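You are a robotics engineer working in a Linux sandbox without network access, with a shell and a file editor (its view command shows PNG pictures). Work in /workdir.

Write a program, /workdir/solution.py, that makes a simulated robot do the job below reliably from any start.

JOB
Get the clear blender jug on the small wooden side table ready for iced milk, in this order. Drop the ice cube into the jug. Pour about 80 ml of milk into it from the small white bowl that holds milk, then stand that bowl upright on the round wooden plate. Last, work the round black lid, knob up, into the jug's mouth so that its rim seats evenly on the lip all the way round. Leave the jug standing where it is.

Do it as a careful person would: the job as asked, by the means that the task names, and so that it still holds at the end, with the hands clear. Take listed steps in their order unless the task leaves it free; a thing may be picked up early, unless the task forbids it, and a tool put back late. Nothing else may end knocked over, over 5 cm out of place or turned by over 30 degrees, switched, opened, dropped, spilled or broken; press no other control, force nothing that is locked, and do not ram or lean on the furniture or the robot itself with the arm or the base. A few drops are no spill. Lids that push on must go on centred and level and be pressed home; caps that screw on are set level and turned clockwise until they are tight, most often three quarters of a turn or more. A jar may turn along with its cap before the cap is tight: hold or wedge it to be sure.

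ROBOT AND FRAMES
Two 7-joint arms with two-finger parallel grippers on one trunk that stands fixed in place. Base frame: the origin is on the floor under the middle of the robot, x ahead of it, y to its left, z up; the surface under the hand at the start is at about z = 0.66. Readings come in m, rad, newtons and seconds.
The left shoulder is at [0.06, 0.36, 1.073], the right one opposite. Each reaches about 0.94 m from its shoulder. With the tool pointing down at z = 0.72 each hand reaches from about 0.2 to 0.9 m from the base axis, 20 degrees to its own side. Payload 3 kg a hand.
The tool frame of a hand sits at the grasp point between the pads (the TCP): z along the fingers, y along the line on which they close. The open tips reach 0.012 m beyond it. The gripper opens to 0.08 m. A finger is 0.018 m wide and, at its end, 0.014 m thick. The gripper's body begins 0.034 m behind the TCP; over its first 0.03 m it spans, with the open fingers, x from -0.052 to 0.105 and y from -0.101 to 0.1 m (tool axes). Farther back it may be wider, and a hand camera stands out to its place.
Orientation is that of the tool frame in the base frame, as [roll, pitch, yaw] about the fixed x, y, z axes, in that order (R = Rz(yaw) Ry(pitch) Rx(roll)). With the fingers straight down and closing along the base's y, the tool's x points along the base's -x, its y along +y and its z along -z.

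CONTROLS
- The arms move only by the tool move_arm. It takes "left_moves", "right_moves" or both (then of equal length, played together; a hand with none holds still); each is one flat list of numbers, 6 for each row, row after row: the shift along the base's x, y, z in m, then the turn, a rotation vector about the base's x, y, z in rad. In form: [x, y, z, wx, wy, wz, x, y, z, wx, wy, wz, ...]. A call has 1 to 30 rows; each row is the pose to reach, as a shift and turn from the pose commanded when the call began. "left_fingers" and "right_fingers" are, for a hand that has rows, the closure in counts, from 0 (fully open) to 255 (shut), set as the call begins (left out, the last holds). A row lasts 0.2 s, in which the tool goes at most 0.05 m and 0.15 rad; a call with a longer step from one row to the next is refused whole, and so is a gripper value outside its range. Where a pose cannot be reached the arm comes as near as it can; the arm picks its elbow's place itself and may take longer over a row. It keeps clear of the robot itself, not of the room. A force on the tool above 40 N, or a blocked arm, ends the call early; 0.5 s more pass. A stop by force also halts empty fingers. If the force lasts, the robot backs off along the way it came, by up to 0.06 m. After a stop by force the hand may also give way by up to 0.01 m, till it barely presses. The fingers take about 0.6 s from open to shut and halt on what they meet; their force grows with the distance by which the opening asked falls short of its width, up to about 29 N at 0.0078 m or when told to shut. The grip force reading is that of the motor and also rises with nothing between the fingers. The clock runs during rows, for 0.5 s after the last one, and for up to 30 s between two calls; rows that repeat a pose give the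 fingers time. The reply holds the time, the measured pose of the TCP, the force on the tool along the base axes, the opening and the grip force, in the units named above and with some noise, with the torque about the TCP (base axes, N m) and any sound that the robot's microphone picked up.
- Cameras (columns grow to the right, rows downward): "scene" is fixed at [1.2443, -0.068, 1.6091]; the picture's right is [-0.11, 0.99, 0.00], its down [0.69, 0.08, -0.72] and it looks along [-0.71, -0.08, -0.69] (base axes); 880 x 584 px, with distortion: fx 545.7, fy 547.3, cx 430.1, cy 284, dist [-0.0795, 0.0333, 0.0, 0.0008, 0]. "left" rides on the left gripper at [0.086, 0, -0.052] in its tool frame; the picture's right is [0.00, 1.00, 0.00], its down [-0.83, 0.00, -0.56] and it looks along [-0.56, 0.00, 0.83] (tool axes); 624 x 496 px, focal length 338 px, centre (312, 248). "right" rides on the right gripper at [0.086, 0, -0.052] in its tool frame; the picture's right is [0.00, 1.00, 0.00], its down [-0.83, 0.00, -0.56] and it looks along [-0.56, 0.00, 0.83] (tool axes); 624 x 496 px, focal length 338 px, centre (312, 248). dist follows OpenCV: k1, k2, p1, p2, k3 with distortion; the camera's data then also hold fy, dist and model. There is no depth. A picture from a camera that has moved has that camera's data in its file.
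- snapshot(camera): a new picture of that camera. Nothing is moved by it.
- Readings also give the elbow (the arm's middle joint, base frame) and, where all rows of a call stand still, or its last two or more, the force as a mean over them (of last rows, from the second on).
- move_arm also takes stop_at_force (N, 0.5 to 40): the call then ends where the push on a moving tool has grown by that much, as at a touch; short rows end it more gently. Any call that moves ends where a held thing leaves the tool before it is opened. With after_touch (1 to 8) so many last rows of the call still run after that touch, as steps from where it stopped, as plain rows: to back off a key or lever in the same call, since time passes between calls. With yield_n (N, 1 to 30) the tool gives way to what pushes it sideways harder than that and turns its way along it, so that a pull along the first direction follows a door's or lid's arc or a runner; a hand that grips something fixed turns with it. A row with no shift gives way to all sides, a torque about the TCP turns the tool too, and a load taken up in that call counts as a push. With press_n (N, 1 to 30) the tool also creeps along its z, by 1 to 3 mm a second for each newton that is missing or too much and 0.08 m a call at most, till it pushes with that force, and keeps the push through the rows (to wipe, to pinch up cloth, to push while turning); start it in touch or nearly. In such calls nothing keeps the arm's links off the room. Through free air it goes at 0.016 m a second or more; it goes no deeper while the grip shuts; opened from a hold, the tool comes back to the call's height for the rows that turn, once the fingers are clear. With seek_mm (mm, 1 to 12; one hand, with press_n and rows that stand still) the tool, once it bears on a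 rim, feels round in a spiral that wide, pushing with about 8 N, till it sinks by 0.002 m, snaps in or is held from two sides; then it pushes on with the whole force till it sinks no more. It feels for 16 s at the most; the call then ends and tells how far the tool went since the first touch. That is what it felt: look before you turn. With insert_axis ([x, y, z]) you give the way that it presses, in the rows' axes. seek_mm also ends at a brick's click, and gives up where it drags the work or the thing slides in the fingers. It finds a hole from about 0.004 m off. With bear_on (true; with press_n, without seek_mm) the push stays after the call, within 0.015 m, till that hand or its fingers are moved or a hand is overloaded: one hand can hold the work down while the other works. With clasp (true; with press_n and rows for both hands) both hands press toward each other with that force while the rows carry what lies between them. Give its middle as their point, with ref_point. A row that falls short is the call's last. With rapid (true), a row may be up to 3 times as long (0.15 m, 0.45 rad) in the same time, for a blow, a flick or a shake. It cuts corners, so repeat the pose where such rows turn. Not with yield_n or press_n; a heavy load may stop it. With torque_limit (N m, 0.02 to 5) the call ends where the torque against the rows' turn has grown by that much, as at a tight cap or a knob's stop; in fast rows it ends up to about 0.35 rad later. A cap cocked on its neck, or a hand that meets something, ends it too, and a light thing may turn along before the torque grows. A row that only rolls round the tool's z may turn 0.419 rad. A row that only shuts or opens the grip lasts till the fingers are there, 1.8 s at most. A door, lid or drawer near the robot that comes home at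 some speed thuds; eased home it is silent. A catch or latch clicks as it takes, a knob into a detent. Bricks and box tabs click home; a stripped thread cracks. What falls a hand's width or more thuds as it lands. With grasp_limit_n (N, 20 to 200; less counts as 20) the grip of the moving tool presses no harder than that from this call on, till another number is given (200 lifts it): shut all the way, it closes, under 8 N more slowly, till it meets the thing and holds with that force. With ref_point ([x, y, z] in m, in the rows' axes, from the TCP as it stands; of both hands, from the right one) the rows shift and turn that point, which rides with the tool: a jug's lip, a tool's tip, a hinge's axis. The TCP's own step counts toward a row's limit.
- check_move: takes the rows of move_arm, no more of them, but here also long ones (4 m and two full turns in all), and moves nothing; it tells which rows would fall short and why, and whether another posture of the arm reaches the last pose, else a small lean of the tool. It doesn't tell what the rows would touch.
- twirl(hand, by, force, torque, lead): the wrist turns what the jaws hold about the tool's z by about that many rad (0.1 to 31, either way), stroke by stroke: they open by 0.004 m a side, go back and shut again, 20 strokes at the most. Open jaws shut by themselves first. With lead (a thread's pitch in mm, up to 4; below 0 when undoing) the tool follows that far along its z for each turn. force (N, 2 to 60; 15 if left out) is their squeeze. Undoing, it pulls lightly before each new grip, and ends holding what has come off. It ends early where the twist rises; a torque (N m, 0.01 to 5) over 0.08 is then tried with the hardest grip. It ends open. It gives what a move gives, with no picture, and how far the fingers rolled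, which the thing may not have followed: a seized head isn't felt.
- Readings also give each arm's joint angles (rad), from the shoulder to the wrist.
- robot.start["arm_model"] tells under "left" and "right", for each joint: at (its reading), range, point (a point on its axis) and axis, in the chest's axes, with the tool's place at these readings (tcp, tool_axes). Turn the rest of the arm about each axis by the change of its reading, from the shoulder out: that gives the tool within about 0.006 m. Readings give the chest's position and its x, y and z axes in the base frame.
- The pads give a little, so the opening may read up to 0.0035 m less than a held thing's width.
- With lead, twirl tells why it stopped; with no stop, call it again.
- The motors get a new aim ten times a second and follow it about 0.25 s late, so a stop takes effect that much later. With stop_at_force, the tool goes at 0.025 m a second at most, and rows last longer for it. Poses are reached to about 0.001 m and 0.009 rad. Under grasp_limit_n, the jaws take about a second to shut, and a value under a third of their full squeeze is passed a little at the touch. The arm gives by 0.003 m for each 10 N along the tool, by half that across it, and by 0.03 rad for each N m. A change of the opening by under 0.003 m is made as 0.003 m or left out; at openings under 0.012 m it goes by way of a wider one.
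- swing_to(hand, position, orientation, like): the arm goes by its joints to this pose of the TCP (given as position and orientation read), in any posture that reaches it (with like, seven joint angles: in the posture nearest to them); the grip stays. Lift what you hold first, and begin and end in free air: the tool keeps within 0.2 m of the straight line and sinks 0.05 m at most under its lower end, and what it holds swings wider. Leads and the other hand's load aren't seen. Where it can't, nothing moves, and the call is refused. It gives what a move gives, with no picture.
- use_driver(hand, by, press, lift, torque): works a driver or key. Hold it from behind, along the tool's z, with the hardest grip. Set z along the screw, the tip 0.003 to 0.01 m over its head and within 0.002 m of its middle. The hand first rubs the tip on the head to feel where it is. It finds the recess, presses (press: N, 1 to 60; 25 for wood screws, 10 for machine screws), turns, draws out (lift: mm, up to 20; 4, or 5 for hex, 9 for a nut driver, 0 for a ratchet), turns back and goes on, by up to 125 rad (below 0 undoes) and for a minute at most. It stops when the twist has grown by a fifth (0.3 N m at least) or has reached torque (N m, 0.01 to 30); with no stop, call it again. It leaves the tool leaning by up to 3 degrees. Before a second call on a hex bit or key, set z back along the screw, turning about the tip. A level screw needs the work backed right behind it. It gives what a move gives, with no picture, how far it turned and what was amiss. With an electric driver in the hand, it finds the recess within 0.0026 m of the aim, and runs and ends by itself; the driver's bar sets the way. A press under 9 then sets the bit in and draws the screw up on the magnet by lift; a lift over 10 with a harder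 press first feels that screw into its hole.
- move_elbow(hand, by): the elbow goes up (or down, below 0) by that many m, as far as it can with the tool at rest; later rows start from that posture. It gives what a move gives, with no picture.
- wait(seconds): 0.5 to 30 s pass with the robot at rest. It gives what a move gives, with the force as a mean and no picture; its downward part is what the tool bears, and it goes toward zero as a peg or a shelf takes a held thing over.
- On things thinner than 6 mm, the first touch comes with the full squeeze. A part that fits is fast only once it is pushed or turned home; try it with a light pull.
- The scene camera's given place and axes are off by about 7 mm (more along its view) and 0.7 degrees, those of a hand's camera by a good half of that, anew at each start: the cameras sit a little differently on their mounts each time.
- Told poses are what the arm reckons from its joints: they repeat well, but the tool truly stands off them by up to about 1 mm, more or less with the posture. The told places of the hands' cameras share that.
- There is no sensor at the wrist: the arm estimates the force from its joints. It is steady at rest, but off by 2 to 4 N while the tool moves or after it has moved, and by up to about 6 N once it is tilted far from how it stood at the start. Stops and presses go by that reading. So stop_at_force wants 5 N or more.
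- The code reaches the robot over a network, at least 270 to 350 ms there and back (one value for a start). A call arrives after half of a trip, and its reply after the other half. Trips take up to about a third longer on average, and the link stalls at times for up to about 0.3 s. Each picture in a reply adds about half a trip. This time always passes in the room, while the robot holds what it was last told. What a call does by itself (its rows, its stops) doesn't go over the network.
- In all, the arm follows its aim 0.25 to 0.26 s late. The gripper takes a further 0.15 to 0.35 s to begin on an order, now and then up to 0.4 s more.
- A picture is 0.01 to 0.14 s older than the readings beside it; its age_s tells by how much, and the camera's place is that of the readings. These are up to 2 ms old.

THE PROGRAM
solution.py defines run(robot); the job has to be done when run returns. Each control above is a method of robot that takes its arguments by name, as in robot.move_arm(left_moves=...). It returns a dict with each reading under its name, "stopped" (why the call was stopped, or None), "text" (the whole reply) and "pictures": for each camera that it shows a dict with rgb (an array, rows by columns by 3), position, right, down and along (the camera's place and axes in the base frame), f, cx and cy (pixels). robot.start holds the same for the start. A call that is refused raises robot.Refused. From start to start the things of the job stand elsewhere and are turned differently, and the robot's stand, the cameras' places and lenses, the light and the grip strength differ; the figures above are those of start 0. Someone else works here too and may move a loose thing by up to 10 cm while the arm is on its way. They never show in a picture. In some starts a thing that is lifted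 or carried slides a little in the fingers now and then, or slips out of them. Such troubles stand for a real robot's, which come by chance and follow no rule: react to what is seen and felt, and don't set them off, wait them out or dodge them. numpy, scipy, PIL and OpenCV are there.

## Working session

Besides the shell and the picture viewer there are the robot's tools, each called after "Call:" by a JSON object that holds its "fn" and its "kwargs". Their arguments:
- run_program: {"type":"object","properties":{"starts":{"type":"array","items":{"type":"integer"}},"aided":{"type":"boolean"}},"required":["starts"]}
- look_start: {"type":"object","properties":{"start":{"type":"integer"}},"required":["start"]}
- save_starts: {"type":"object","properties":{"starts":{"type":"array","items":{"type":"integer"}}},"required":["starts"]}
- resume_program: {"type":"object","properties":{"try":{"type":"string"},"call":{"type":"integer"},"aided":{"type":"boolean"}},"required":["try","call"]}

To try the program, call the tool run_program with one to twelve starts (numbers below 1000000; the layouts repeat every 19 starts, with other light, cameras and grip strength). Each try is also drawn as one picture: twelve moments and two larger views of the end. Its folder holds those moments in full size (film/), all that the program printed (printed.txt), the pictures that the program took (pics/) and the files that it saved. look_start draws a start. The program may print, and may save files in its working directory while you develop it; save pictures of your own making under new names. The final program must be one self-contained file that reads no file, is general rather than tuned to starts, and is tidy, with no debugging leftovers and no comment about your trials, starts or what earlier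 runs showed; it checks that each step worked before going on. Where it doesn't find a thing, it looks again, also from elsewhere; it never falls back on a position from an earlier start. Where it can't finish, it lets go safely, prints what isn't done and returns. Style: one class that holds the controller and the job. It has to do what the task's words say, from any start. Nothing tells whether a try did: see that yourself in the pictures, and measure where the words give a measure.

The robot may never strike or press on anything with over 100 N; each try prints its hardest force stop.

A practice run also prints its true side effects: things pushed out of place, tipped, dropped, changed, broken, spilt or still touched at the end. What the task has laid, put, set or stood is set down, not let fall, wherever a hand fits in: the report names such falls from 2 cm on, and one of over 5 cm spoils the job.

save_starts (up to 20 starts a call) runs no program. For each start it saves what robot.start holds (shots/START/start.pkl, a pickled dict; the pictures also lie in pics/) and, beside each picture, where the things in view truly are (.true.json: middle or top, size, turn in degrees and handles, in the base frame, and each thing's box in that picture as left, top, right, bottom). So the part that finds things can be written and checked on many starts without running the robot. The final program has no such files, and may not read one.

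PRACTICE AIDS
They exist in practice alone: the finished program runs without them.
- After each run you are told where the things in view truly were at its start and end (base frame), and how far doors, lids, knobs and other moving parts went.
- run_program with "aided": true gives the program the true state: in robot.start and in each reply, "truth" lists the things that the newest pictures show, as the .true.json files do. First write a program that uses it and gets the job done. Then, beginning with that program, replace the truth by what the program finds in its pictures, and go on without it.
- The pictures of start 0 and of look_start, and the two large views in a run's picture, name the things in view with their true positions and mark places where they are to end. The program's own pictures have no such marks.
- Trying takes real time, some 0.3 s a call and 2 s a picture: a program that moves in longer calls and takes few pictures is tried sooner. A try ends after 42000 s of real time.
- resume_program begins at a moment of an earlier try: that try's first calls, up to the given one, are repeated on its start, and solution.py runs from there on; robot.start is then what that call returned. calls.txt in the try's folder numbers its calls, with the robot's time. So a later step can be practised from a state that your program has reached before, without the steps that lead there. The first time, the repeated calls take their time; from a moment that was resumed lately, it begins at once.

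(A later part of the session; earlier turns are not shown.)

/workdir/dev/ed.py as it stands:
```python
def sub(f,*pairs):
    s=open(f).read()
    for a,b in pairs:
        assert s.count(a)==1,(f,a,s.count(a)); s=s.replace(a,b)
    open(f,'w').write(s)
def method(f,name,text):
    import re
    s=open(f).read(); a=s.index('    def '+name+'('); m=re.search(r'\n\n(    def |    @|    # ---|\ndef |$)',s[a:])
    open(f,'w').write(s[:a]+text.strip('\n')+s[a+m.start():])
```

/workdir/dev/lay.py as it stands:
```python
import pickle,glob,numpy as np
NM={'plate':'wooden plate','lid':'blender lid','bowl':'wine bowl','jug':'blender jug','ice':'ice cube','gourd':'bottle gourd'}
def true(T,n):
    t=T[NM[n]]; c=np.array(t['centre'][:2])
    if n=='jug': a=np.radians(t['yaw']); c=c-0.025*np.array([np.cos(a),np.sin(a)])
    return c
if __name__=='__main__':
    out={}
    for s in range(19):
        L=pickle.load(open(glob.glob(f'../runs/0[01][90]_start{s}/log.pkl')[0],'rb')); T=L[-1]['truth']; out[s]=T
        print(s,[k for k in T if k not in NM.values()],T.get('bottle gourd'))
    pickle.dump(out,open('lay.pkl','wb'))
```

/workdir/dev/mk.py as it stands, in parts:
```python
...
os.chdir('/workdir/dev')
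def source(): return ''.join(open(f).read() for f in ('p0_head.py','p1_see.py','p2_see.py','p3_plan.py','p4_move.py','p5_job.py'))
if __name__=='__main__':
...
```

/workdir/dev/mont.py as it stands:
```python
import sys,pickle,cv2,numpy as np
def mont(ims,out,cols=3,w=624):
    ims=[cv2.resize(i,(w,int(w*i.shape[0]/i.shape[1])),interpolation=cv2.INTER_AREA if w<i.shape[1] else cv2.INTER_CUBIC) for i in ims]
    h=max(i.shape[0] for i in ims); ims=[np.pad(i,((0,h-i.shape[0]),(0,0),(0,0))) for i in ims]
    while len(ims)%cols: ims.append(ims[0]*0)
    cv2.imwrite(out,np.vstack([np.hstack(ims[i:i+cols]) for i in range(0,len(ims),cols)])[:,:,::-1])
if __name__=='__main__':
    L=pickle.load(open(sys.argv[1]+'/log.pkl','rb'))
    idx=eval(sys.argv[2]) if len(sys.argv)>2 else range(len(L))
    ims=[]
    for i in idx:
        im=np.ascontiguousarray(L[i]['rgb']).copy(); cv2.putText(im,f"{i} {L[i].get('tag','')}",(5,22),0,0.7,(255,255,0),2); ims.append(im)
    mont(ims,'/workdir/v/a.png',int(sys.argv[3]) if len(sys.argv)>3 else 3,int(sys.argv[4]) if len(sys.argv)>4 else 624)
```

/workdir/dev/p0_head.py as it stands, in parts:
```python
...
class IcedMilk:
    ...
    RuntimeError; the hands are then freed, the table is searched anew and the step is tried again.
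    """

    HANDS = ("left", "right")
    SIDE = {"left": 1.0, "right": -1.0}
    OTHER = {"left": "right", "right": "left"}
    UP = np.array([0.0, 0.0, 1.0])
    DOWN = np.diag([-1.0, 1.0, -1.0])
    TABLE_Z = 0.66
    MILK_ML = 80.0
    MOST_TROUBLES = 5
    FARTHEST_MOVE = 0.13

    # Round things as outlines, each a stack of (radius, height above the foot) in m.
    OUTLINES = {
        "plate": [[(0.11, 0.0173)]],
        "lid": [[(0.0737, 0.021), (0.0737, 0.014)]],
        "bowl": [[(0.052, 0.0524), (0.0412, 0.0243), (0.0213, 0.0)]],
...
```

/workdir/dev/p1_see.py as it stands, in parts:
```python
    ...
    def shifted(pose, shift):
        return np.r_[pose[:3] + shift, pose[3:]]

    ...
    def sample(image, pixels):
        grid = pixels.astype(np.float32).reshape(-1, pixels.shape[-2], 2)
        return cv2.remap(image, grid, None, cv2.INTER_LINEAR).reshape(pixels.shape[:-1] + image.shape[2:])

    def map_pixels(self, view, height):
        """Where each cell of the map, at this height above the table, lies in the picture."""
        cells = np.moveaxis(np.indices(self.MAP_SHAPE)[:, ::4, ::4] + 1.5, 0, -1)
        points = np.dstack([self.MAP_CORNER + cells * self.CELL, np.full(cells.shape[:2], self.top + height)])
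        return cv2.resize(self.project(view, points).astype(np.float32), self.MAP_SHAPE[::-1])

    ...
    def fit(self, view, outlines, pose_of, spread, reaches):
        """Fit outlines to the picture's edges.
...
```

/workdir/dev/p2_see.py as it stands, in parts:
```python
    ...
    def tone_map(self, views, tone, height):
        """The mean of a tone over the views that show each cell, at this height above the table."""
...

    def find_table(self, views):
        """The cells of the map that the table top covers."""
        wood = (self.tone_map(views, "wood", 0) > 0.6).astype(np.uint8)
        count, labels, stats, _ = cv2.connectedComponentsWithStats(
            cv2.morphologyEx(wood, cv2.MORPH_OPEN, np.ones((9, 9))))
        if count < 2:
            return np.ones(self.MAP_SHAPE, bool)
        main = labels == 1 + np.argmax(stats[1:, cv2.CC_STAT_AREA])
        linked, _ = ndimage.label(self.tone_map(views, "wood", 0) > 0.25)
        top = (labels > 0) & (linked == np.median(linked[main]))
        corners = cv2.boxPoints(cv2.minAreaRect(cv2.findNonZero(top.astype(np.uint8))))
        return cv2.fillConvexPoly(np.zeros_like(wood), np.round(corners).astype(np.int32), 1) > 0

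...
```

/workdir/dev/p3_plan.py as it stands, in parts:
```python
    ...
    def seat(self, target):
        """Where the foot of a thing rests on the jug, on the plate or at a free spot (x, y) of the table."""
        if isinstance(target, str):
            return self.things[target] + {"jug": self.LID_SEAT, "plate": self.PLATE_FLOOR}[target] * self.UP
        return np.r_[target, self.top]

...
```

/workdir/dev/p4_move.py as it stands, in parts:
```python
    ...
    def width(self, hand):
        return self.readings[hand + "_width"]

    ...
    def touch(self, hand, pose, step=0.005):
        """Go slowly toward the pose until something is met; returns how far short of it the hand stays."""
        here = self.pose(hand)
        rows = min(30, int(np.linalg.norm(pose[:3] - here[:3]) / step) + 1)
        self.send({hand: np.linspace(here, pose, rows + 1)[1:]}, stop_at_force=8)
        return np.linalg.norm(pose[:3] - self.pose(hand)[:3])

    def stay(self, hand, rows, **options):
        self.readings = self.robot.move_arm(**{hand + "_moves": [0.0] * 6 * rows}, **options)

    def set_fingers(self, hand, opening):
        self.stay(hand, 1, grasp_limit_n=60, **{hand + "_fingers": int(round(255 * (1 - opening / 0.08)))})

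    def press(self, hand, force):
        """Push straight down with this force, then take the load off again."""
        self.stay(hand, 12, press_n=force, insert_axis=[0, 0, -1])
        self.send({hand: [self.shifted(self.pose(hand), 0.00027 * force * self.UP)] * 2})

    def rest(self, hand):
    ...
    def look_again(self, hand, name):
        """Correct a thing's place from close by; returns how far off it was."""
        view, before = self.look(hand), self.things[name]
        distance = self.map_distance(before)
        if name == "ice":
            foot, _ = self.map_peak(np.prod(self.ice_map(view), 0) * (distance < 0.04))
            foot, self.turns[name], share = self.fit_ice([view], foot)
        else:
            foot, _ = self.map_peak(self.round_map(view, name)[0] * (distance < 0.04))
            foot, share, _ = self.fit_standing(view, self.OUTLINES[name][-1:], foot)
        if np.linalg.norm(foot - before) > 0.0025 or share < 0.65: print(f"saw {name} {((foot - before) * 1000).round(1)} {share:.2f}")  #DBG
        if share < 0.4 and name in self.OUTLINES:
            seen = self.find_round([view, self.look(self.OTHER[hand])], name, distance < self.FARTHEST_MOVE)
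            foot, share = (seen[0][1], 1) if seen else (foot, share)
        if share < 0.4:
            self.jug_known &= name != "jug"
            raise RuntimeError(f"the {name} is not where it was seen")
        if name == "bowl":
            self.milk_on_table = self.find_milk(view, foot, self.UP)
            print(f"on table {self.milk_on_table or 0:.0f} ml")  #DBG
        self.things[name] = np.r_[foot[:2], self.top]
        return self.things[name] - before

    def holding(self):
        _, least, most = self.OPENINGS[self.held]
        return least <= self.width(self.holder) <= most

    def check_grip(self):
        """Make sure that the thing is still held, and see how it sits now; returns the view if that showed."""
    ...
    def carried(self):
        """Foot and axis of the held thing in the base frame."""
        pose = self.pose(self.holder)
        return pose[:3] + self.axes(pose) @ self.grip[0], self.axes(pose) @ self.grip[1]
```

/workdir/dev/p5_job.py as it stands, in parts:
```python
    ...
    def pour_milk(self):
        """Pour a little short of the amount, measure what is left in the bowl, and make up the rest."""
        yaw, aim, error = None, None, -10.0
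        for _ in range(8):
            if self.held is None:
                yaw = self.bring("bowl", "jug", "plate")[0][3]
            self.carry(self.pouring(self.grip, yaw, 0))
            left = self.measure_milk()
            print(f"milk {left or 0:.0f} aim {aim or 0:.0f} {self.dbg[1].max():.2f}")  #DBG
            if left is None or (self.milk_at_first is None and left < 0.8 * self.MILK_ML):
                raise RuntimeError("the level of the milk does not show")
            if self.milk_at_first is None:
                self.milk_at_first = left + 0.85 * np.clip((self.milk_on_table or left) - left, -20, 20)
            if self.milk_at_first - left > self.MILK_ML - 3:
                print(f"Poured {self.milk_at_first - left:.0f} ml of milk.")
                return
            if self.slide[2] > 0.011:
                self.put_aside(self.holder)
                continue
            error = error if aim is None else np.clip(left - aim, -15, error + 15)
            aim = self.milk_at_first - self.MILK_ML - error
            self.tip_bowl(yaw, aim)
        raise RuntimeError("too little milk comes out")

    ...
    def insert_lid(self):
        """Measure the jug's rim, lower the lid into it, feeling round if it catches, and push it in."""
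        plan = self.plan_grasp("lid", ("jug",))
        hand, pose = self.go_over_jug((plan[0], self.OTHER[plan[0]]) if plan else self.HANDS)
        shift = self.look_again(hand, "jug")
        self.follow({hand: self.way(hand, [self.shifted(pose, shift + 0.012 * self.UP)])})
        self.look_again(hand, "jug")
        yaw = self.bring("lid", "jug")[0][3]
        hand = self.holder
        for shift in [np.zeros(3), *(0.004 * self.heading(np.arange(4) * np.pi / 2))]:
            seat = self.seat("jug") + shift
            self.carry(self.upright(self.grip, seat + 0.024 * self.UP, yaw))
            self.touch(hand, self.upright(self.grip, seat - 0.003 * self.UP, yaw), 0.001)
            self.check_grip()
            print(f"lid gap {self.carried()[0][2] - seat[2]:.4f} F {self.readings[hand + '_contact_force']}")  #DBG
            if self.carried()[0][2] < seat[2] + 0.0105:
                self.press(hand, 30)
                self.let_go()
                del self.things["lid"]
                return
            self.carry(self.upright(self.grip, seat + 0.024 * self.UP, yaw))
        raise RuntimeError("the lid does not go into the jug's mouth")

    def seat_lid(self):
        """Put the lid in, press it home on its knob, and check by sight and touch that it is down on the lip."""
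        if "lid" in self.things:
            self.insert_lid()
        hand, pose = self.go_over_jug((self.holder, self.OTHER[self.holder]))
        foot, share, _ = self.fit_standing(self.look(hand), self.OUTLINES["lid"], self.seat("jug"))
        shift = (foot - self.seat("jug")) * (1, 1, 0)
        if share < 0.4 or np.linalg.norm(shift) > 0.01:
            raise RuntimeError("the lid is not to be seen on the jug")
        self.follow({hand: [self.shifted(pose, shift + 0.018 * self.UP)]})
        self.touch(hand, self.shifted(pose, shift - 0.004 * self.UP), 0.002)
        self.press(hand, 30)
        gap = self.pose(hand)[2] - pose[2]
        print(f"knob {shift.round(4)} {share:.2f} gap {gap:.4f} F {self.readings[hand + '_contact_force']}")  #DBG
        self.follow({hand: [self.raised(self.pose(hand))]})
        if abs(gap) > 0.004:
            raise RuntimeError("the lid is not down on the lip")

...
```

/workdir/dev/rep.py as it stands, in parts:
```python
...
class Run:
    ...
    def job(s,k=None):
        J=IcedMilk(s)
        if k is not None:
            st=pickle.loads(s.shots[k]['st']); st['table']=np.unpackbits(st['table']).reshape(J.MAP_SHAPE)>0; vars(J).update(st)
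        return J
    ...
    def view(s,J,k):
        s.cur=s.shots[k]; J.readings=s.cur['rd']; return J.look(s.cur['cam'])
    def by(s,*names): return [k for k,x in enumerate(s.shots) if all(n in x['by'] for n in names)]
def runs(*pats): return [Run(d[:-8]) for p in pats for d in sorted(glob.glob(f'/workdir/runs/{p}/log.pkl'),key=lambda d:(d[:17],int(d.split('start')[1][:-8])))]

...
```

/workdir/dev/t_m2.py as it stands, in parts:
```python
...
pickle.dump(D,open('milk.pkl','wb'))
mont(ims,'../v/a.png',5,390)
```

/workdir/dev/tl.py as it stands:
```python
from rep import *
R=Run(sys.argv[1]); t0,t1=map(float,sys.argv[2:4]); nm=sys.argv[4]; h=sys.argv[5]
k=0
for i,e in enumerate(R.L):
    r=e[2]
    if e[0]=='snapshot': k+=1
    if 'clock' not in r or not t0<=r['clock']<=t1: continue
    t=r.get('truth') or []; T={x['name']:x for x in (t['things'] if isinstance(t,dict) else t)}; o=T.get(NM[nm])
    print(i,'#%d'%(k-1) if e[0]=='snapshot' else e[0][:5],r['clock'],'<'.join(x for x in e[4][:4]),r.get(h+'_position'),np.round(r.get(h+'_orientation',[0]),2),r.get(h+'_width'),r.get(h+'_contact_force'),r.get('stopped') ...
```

```bash
cd /workdir/dev && cat > t_tab.py <<'E'
from rep import *
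ims=[]
for R in runs(*sys.argv[1:]):
    ks=[k for k in range(10) if 'survey' in R.shots[k]['by']]
    J=R.job(ks[-1]+1); V=[R.view(J,k) for k in ks]
    J2=R.job(ks[-1]+1)
    w=J.tone_map(V,'wood',0)
    tab=J.find_table(V)
    im=np.dstack([w*255]*3).astype('u1')
    for t,c in ((J2.table,(255,0,0)),(tab,(0,255,0))):
        cs,_=cv2.findContours(t.astype('u1'),cv2.RETR_LIST,cv2.CHAIN_APPROX_SIMPLE); cv2.drawContours(im,cs,-1,c,2)
    r=cv2.minAreaRect(cv2.findNonZero(tab.astype('u1')))
    cv2.putText(im,R.d[14:]+' %.0f x %.0f'%tuple(sorted(2*np.array(r[1]))),(5,470),0,1,(255,255,0),2); ims.append(im)
    if len(sys.argv)==2 and '*' not in sys.argv[1]:
        ims+=[J.sample(v['rgb'],J.map_pixels(v,0)) for v in V]
mont(ims,'../v/a.png',4,400)
E
python3 t_tab.py 020_start16; cp ../v/a.png ../v/b.png; python3 t_tab.py "020*" "017*"
```

```text
(no output)
```

View /workdir/v/b.png

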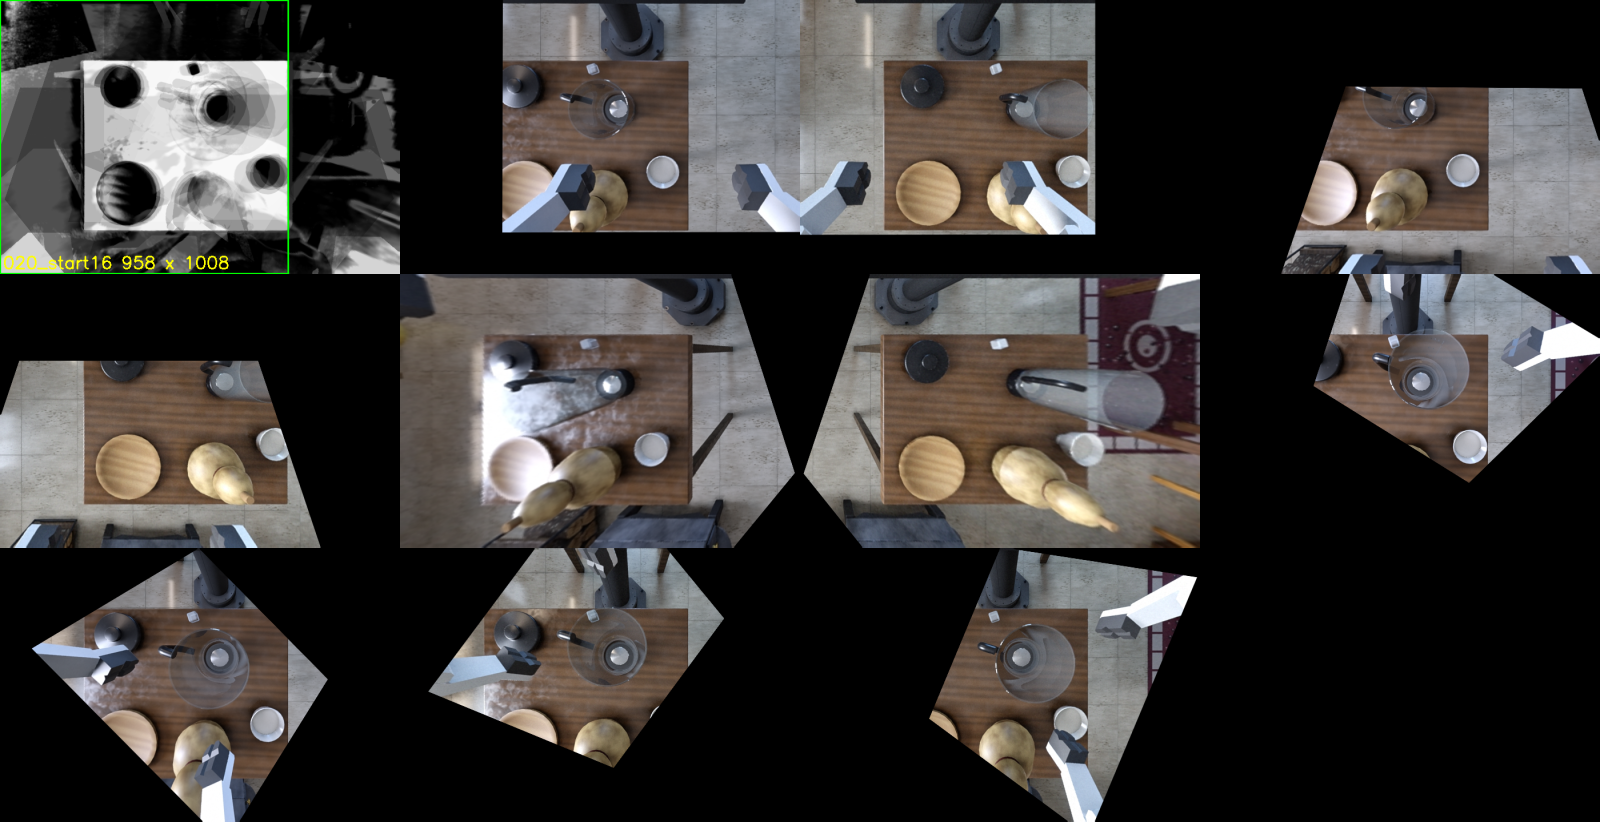

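View /workdir/v/a.png

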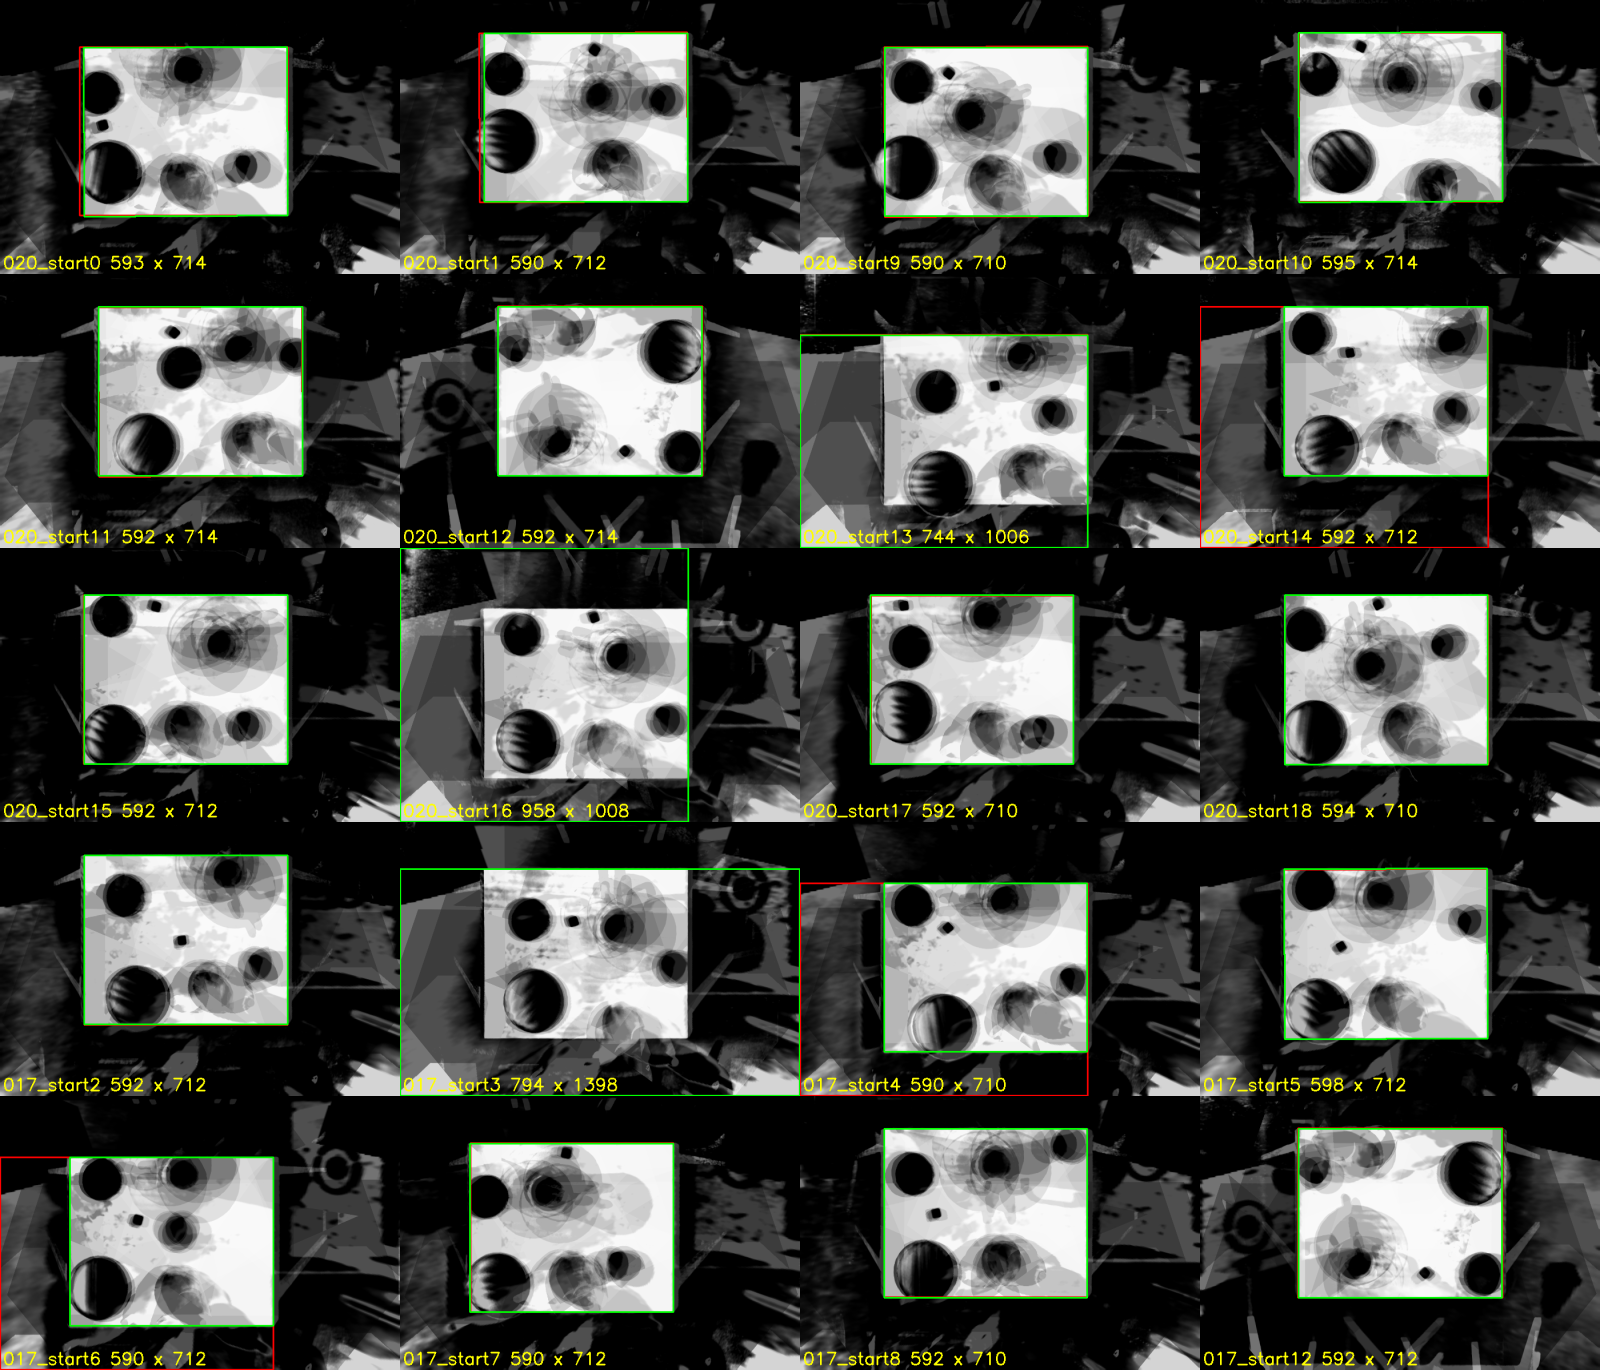

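```bash
cd /workdir/dev && python3 - <<'E'
from ed import *
method('p2_see.py','find_table','''
    def find_table(self, views):
        """The cells of the map that the table top covers: where a rectangle of its size takes in the most wood."""
        wood, fits = self.tone_map(views, "wood", 0)[::2, ::2], []
        for angle in range(0, 180, 3):
            corners = cv2.boxPoints(((0, 0), tuple(self.TABLE_SIZE / self.CELL / 2), angle))
            top = cv2.fillConvexPoly(np.zeros((241, 241), np.float32), np.round(corners + 120).astype(np.int32), 1)
            _, most, _, middle = cv2.minMaxLoc(cv2.filter2D(wood, -1, top, borderType=cv2.BORDER_CONSTANT))
            fits.append((most, np.round(2 * (corners + middle)).astype(np.int32)))
        return cv2.fillConvexPoly(np.zeros(self.MAP_SHAPE, np.uint8), max(fits, key=lambda fit: fit[0])[1], 1) > 0
''')
sub('p0_head.py',("    TABLE_Z = 0.66\n","    TABLE_Z, TABLE_SIZE = 0.66, np.array([0.71, 0.59])\n"))
E
time python3 t_tab.py "020*" "017*"; python3 tl.py 020_start9 310 385 lid right
```

```text
128 move_ 311.2 send<follow<insert_lid<seat_lid [0.5456, -0.1029, 0.9163] [-3.14  0.   -2.35] 0.0 [0.7, 0.5, -0.8]  ([0.43, -0.304, 0.679], 0) 
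132 move_ 315.4 stay<set_fingers<pick:lid<bring:lid [0.5458, -0.103, 0.9167] [-3.14  0.   -2.35] 0.0801 [-0.4, 0.9, -1.1]  ([0.43, -0.304, 0.679], 0) 
133 move_ 320.2 send<follow<pick:lid<bring:lid [0.43, -0.3039, 0.7533] [-3.14 -0.   -2.75] 0.0801 [-0.3, 0.6, 0.9]  ([0.43, -0.304, 0.679], 0) 
135 move_ 322.2 send<follow<pick:lid<bring:lid [0.4298, -0.3038, 0.7318] [-3.14 -0.   -2.75] 0.0801 [-0.9, 0.2, -0.3]  ([0.43, -0.304, 0.679], 0) 
136 move_ 324.5 send<touch<pick:lid<bring:lid [0.4298, -0.3044, 0.6992] [-3.14  0.   -2.75] 0.0801 [0.4, 0.9, 0.7]  ([0.43, -0.304, 0.679], 0) 
137 move_ 325.9 stay<set_fingers<pick:lid<bring:lid [0.4296, -0.305, 0.6989] [-3.14  0.01 -2.74] 0.0506 [-0.3, 0.4, 1.0] stopped in row 1 (right hand): the force on the tool passed its limit at 40 N (the readings are from after the stop); the commanded pose is now the measured one ([0.431, -0.305, 0.68], 0) 
139 move_ 329.1 send<follow<pick:lid<bring:lid [0.4297, -0.3044, 0.7136] [ 3.14  0.   -2.75] 0.051 [-0.9, 1.0, 0.7]  ([0.43, -0.304, 0.679], 0) 
141 move_ 333.6 send<follow<carry<bring:lid [0.4295, -0.3047, 0.9905] [ 3.14  0.   -2.75] 0.051 [1.4, 0.6, -0.9]  ([0.43, -0.304, 0.679], 0) 
142 move_ 336.8 send<follow<carry<bring:lid [0.5449, -0.1022, 0.9908] [-3.13  0.   -2.36] 0.051 [-2.1, 0.6, -0.2]  ([0.43, -0.304, 0.679], 0) 
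144 move_ 339.6 send<follow<carry<insert_lid [0.546, -0.1055, 0.9307] [-3.14  0.   -2.35] 0.051 [-0.1, 1.0, 0.6]  ([0.43, -0.304, 0.679], 0) 
145 move_ 345.8 send<touch<insert_lid<seat_lid [0.546, -0.1054, 0.9045] [-3.14  0.01 -2.35] 0.051 [-0.1, 1.1, 1.9]  ([0.43, -0.304, 0.679], 0) 
147 move_ 349.9 stay<press<insert_lid<seat_lid [0.5468, -0.1054, 0.8324] [-3.14  0.01 -2.35] 0.051 [0.0, 0.6, -0.6]  ([0.43, -0.304, 0.679], 0) 
148 move_ 351.1 send<press<insert_lid<seat_lid [0.5466, -0.1054, 0.8404] [-3.14  0.01 -2.35] 0.051 [-0.7, 0.9, -0.4]  ([0.43, -0.304, 0.679], 0) 
149 move_ 352.6 stay<set_fingers<let_go:lid<insert_lid [0.5454, -0.1052, 0.8401] [-3.14  0.01 -2.35] 0.0785 [-1.4, 2.7, -1.2]  ([0.43, -0.304, 0.679], 0) 
150 move_ 355.2 send<follow<let_go:lid<insert_lid [0.5458, -0.1056, 0.891] [-3.14  0.01 -2.35] 0.0801 [0.6, 1.8, -0.1]  ([0.43, -0.304, 0.679], 0) 
151 move_ 357.1 stay<set_fingers<go_over_jug<seat_lid [0.5459, -0.1056, 0.8908] [-3.14  0.01 -2.36] 0.0 [-0.2, 1.8, -1.2]  ([0.43, -0.304, 0.679], 0) 
152 move_ 359.0 send<follow<go_over_jug<seat_lid [0.5456, -0.1024, 0.9904] [-3.14 -0.   -2.35] 0.0 [-0.5, -0.2, -0.5]  ([0.43, -0.304, 0.679], 0) 
154 move_ 361.2 send<follow<seat_lid<work [0.549, -0.1009, 0.9224] [-3.14 -0.   -2.36] 0.0 [-0.4, 0.6, -0.7]  ([0.43, -0.304, 0.679], 0) 
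155 move_ 364.3 send<touch<seat_lid<work [0.5493, -0.0996, 0.9014] [ 3.14  0.   -2.36] 0.0 [-1.0, -0.1, 1.1]  ([0.43, -0.304, 0.679], 0) 
156 move_ 367.5 stay<press<seat_lid<work [0.55, -0.1003, 0.8306] [ 3.14  0.   -2.36] 0.0 [-1.1, 0.0, 2.7]  ([0.43, -0.304, 0.679], 0) 
157 move_ 368.8 send<press<seat_lid<work [0.5487, -0.0998, 0.8371] [ 3.14  0.   -2.36] 0.0 [-1.2, 0.5, -0.9]  ([0.43, -0.304, 0.679], 0) 
158 move_ 371.1 send<follow<seat_lid<work [0.5489, -0.1, 0.991] [ 3.14  0.   -2.36] 0.0 [1.0, 2.0, 0.4]  ([0.43, -0.304, 0.679], 0) 
159 move_ 375.7 send<follow<rest<free_hands [0.4343, -0.54, 1.1972] [-3.14  0.17 -1.89] 0.0 [0.1, 0.9, 0.0]  ([0.43, -0.304, 0.679], 0) 
160 move_ 380.8 send<follow<survey<work [0.5611, -0.2197, 1.1685] [-3.14 -0.6   3.14] 0.0 [-2.7, 0.8, 0.7]  ([0.43, -0.304, 0.679], 0) 
163 move_ 383.9 send<follow<survey<work [0.6624, -0.2201, 1.1307] [-3.14 -0.23 -3.14] 0.0 [-1.2, 2.9, -0.6]  ([0.43, -0.304, 0.679], 0) 
real	0m11.939s
user	0m12.511s
sys	0m0.401s
```

View /workdir/v/a.png

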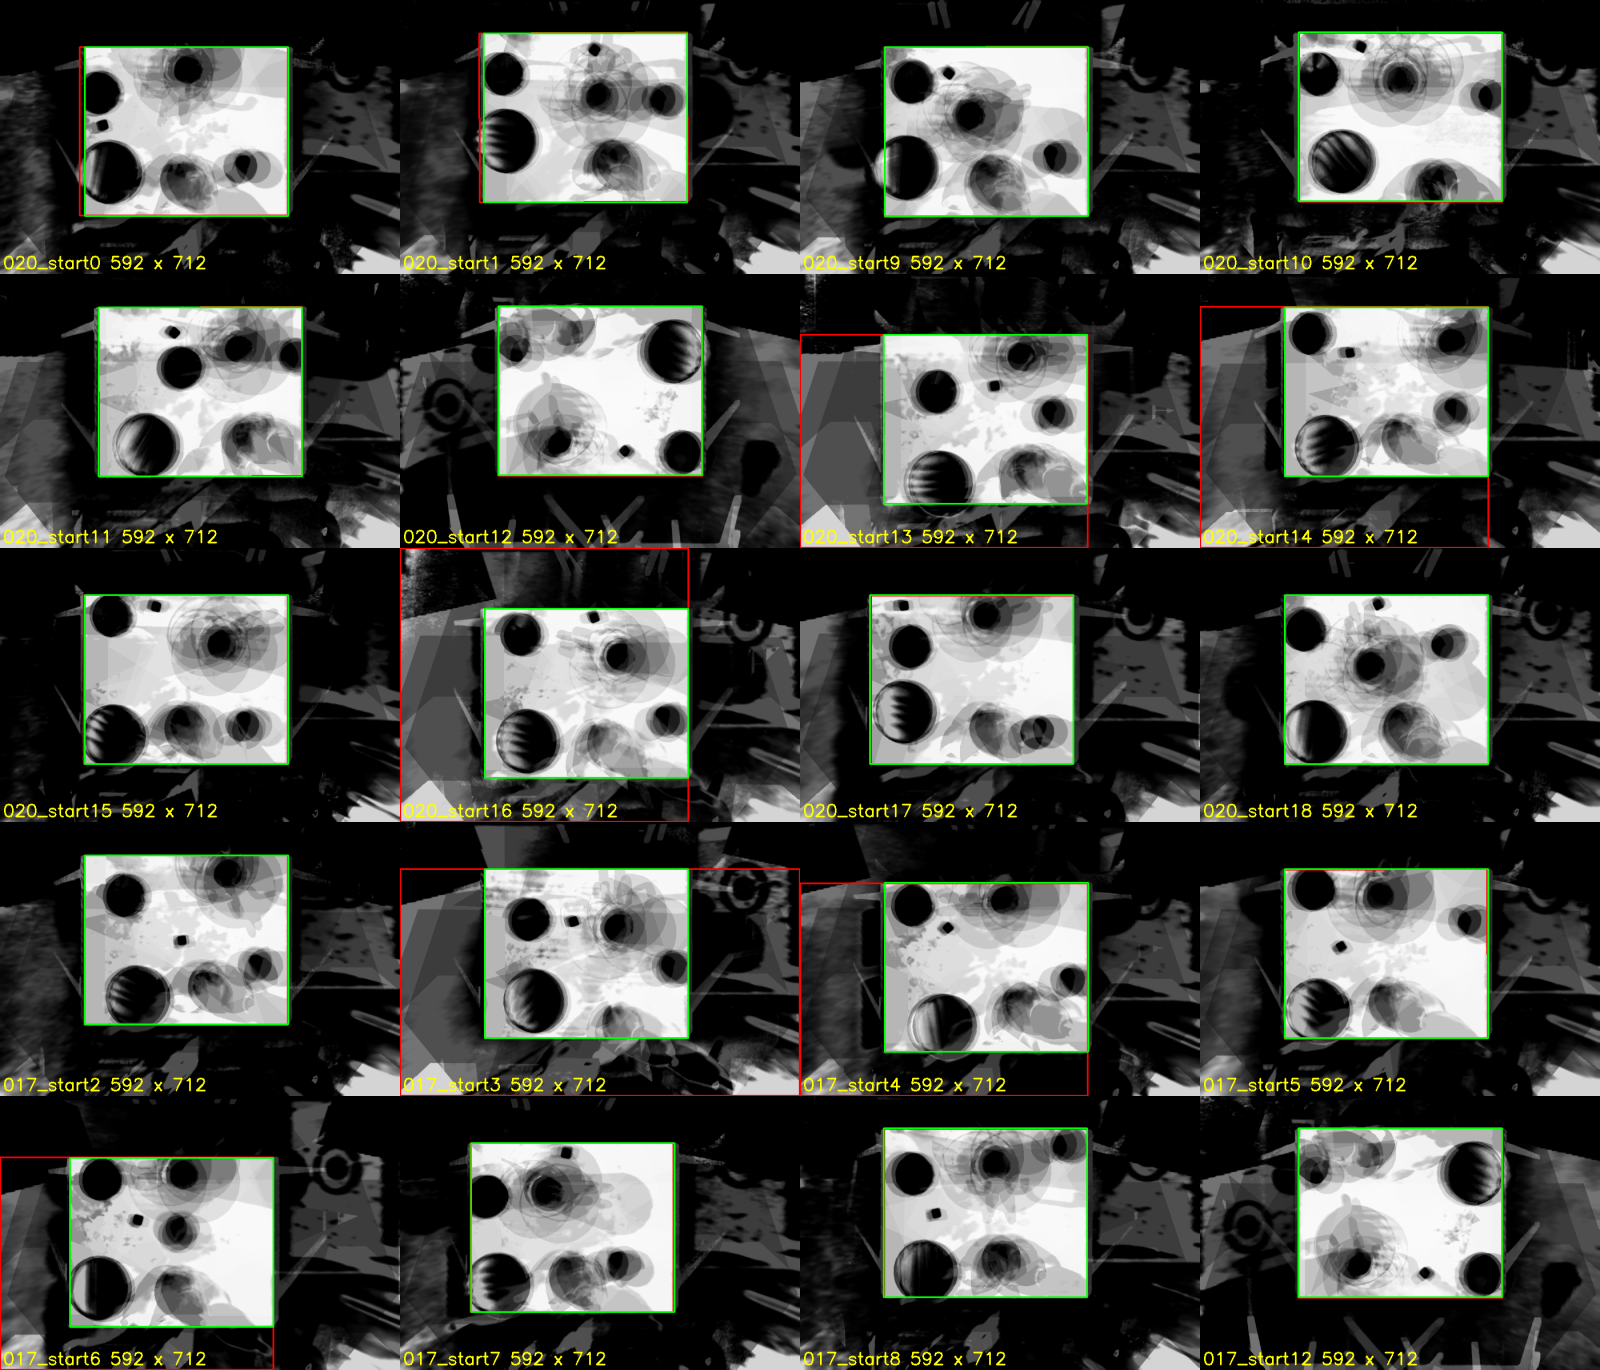

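```bash
cd /workdir/dev && cat > t_fs.py <<'E'
from rep import *
for R in runs(*sys.argv[1:]):
    out=[]
    for i,e in enumerate(R.L):
        r=e[2]
        if len(e)<5: continue
        h='left' if 'left_moves' in e[1] else 'right'
        if 'limit' in (r.get('stopped') or ''): print('STOP',R.d[14:],i,e[4][:3],r[h+'_position'],r[h+'_grasp_force'],R.L[i+2][2].get(h+'_grasp_force'))
        if e[0]=='move_arm' and e[1].get(h+'_fingers')==255 and e[4][2].startswith('pick'):
            p=R.L[i-1][2]
            out.append('%s %.0f'%(e[4][2][5:],r[h+'_grasp_force'])+(' z%.1f dz%.1f F%s w%.1f'%(1e3*(p[h+'_position'][2]-.66),1e3*(r[h+'_position'][2]-p[h+'_position'][2]),r[h+'_contact_force'],1e3*r[h+'_width']) if 'lid' in e[4][2] else ''))
    print(R.d[14:],'; '.join(out))
E
python3 t_fs.py "020*" "017*"; python3 - <<'E'
from rep import *
R=Run('020_start9'); ks=R.by('pick:lid'); print(ks)
ims=[cv2.imread(R.shots[k]['f'])[:,:,::-1] for k in ks[2:5]]
mont(ims,'../v/a.png',3,624)
E
```

```text
020_start0 ice 29; bowl 30; bowl 29; bowl 29; lid 29 z38.0 dz-0.1 F[-0.3, -0.1, -1.1] w51.2
020_start1 ice 39; bowl 39; lid 39 z37.7 dz0.2 F[0.1, 0.3, 1.0] w51.3
STOP 020_start9 137 ['stay', 'set_fingers', 'pick:lid'] [0.4296, -0.305, 0.6989] 21.9 0.0
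020_start9 ice 22; bowl 22; bowl 22; bowl 22; lid 22 z39.2 dz-0.3 F[-0.3, 0.4, 1.0] w50.6; lid 22 z38.3 dz0.0 F[-1.3, 0.3, 1.9] w50.4
020_start10 ice 33; bowl 33; bowl 33; lid 33 z38.2 dz0.3 F[2.3, 0.2, -0.1] w51.0
STOP 020_start11 119 ['stay', 'press', 'insert_lid'] [0.4025, 0.1383, 0.89] 21.5 0.1
020_start11 ice 22; bowl 22; bowl 22; lid 22 z38.5 dz0.1 F[-0.3, 0.3, -0.8] w50.7
020_start12 ice 27; bowl 26; lid 26 z38.2 dz-0.3 F[-0.3, 0.1, 0.4] w50.9; lid 26 z37.4 dz0.2 F[-1.4, -2.9, 1.2] w49.9
020_start13 ice 32; bowl 32; bowl 32; bowl 32; lid 32 z37.8 dz-0.1 F[-1.0, 0.7, 1.4] w51.4
020_start14 ice 39; bowl 39; bowl 39; lid 39 z37.6 dz0.3 F[1.3, -4.3, 2.7] w49.8
020_start15 ice 34; bowl 34; bowl 33; lid 34 z36.7 dz0.2 F[-1.1, -1.4, 0.9] w50.8
020_start16 ice 40; bowl 41; bowl 40
020_start17 ice 40; bowl 40; bowl 40; lid 40 z38.4 dz0.1 F[1.2, 0.0, 0.8] w51.2
020_start18 ice 43; bowl 43; bowl 42; lid 44 z38.3 dz0.1 F[-0.5, 1.0, 0.5] w50.4
017_start2 ice 41; bowl 41; bowl 41; bowl 41; lid 32 z38.1 dz-0.4 F[-0.5, -0.8, -0.3] w0.0; lid 41 z37.9 dz0.2 F[-0.3, -1.1, 4.2] w51.2
017_start3 ice 42; bowl 42; bowl 42; lid 41 z37.8 dz0.1 F[-0.5, 0.7, 2.2] w51.0
017_start4 ice 37; bowl 37; bowl 37; lid 37 z37.7 dz0.0 F[-1.1, -1.6, 0.2] w50.3
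017_start5 ice 24; bowl 24; bowl 24; lid 24 z37.2 dz0.0 F[0.2, 0.8, 5.8] w50.0
017_start6 ice 24; bowl 23; bowl 23; lid 24 z38.0 dz-0.3 F[-1.1, 0.8, -2.2] w51.5
017_start7 ice 33; bowl 32; lid 32 z38.3 dz0.0 F[0.3, -0.3, 1.4] w51.2
017_start8 ice 23; bowl 23; bowl 22; lid 24 z37.4 dz0.0 F[-1.2, 1.1, 1.9] w51.4
017_start12 ice 26; bowl 26
[44, 45, 46, 47, 48, 60, 61, 62, 63, 64]
```

View /workdir/v/a.png

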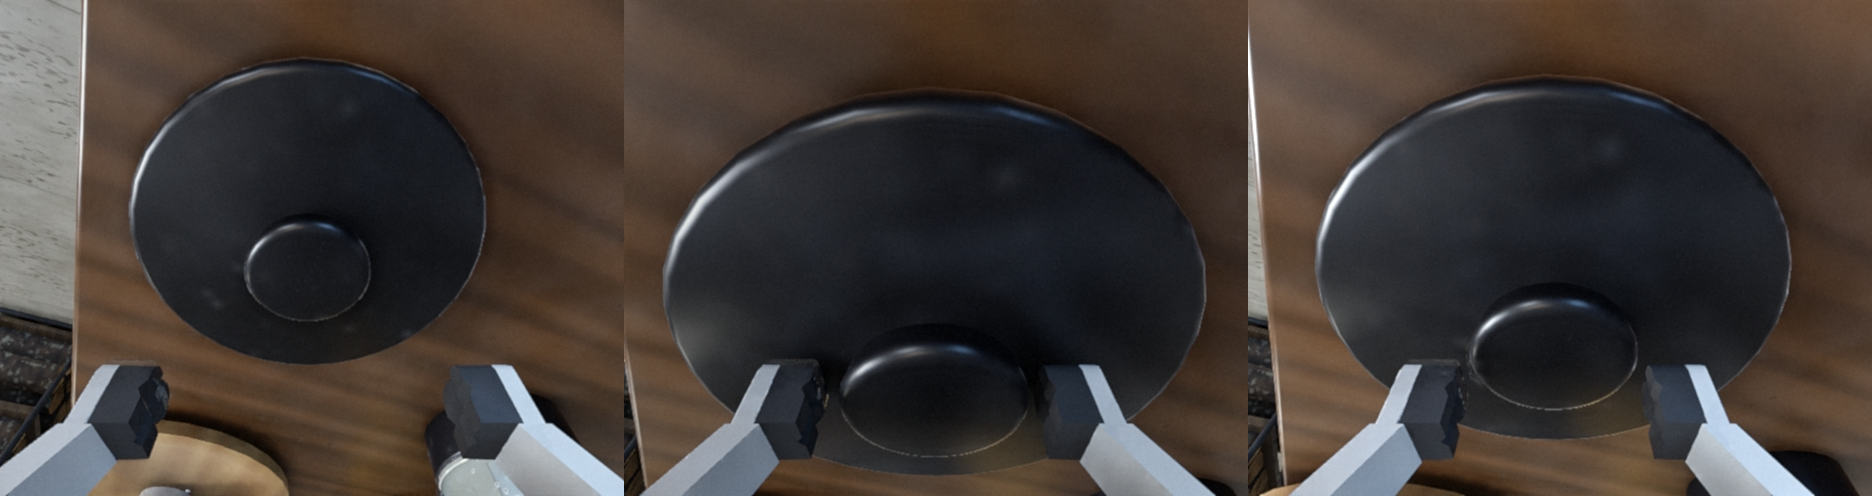

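```bash
cd /workdir/dev && python3 - <<'E'
from ed import *
method('p4_move.py','set_fingers','''
    def set_fingers(self, hand, opening):
        """Drive the fingers to this opening, asking again where a stop by force has halted them."""
        for _ in range(3):
            self.stay(hand, 1, grasp_limit_n=60, **{hand + "_fingers": int(round(255 * (1 - opening / 0.08)))})
            if not self.readings["stopped"]:
                return
''')
method('p4_move.py','holding','''
    def holding(self):
        _, least, most = self.OPENINGS[self.held]
        return least <= self.width(self.holder) <= most and self.readings[self.holder + "_grasp_force"] > 5
''')
sub('p4_move.py',
('if share < 0.4 and name in self.OUTLINES:','if share < 0.55 and name in self.OUTLINES:'),
('        if share < 0.4:\n','        if share < 0.45:\n'))
sub('p5_job.py',
('yaw, aim, error = None, None, -10.0','yaw, aim, error = None, None, 0.0'),
('''            error = error if aim is None else np.clip(left - aim, -15, error + 15)
            aim = self.milk_at_first - self.MILK_ML - error
''','''            if aim is not None:
                error += 0.6 * np.clip(left - aim - error, -15, 15)
            aim = self.milk_at_first - self.MILK_ML - error + (10 if aim is None else 0)
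'''),
('''            if self.carried()[0][2] < seat[2] + 0.0105:
''','''            if -0.006 < self.carried()[0][2] - seat[2] < 0.0105:
'''),
('if share < 0.4 or np.linalg.norm(shift) > 0.01:','if share < 0.65 or np.linalg.norm(shift) > 0.01:'),
('''        self.touch(hand, self.shifted(pose, shift - 0.004 * self.UP), 0.002)
        self.press(hand, 30)
''','''        if self.touch(hand, self.shifted(pose, shift - 0.01 * self.UP), 0.0015) > 0.003:
            self.press(hand, 30)
'''),
)
E
cat > t_gf.py <<'E'
from rep import *
for R in runs(*sys.argv[1:]):
    m={}; z=[]; st=set()
    for i,e in enumerate(R.L):
        r=e[2]
        if len(e)<5 or e[0]=='snapshot': continue
        s=pickle.loads(e[3])
        if s['held']: m[s['held']]=min(m.get(s['held'],99),r[s['holder']+'_grasp_force'])
        if e[4][:3]==['send','touch','seat_lid']: z.append(r['left_position' if 'left_moves' in e[1] else 'right_position'][2]-s['top']-0.1933-0.051)
        if e[4][1]=='set_fingers' and r['stopped']: st.add(r['stopped'][:70])
    print(R.d[14:],m,np.round(z,4),st or '')
E
python3 t_gf.py "020*" "017*"
```

```text
020_start0 {'ice': 28.5, 'bowl': 28.4, 'lid': 26.1} [-0.0001] 
020_start1 {'ice': 38.4, 'bowl': 38.3, 'lid': 38.3} [-0.0005] 
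020_start9 {'ice': 21.4, 'bowl': 21.4, 'lid': 0.0} [-0.0035 -0.0015] {'stopped in row 1 (right hand): the force on the tool passed its limit '}
020_start10 {'ice': 32.2, 'bowl': 32.5, 'lid': 31.9} [0.0004] 
020_start11 {'ice': 21.9, 'bowl': 21.6, 'lid': 21.5} [-0.0008] 
020_start12 {'ice': 25.7, 'bowl': 25.4, 'lid': 25.1} [-0.0002] 
020_start13 {'ice': 31.0, 'bowl': 31.3, 'lid': 31.6} [-0.0004] 
020_start14 {'ice': 38.7, 'bowl': 38.5, 'lid': 37.9} [0.] 
020_start15 {'ice': 33.9, 'bowl': 33.4, 'lid': 33.5} [0.0004] 
020_start16 {'ice': 39.7, 'bowl': 39.4} [] 
020_start17 {'ice': 39.5, 'bowl': 39.4, 'lid': 38.1} [0.0001] 
020_start18 {'ice': 42.5, 'bowl': 42.4, 'lid': 42.3} [0.] 
017_start2 {'ice': 40.6, 'bowl': 40.3, 'lid': 32.2} [-0.0001] 
017_start3 {'ice': 41.6, 'bowl': 41.6, 'lid': 41.3} [0.0005] 
017_start4 {'ice': 36.5, 'bowl': 36.1, 'lid': 36.0} [0.] 
017_start5 {'ice': 23.5, 'bowl': 23.5, 'lid': 23.6} [0.0006] 
017_start6 {'ice': 22.5, 'bowl': 22.6, 'lid': 22.7} [0.0003] 
017_start7 {'ice': 31.6, 'bowl': 31.5, 'lid': 31.6} [-0.0005] 
017_start8 {'ice': 22.4, 'bowl': 22.5, 'lid': 22.5} [0.0007] 
017_start12 {'ice': 25.5, 'bowl': 20.4} [] 
```

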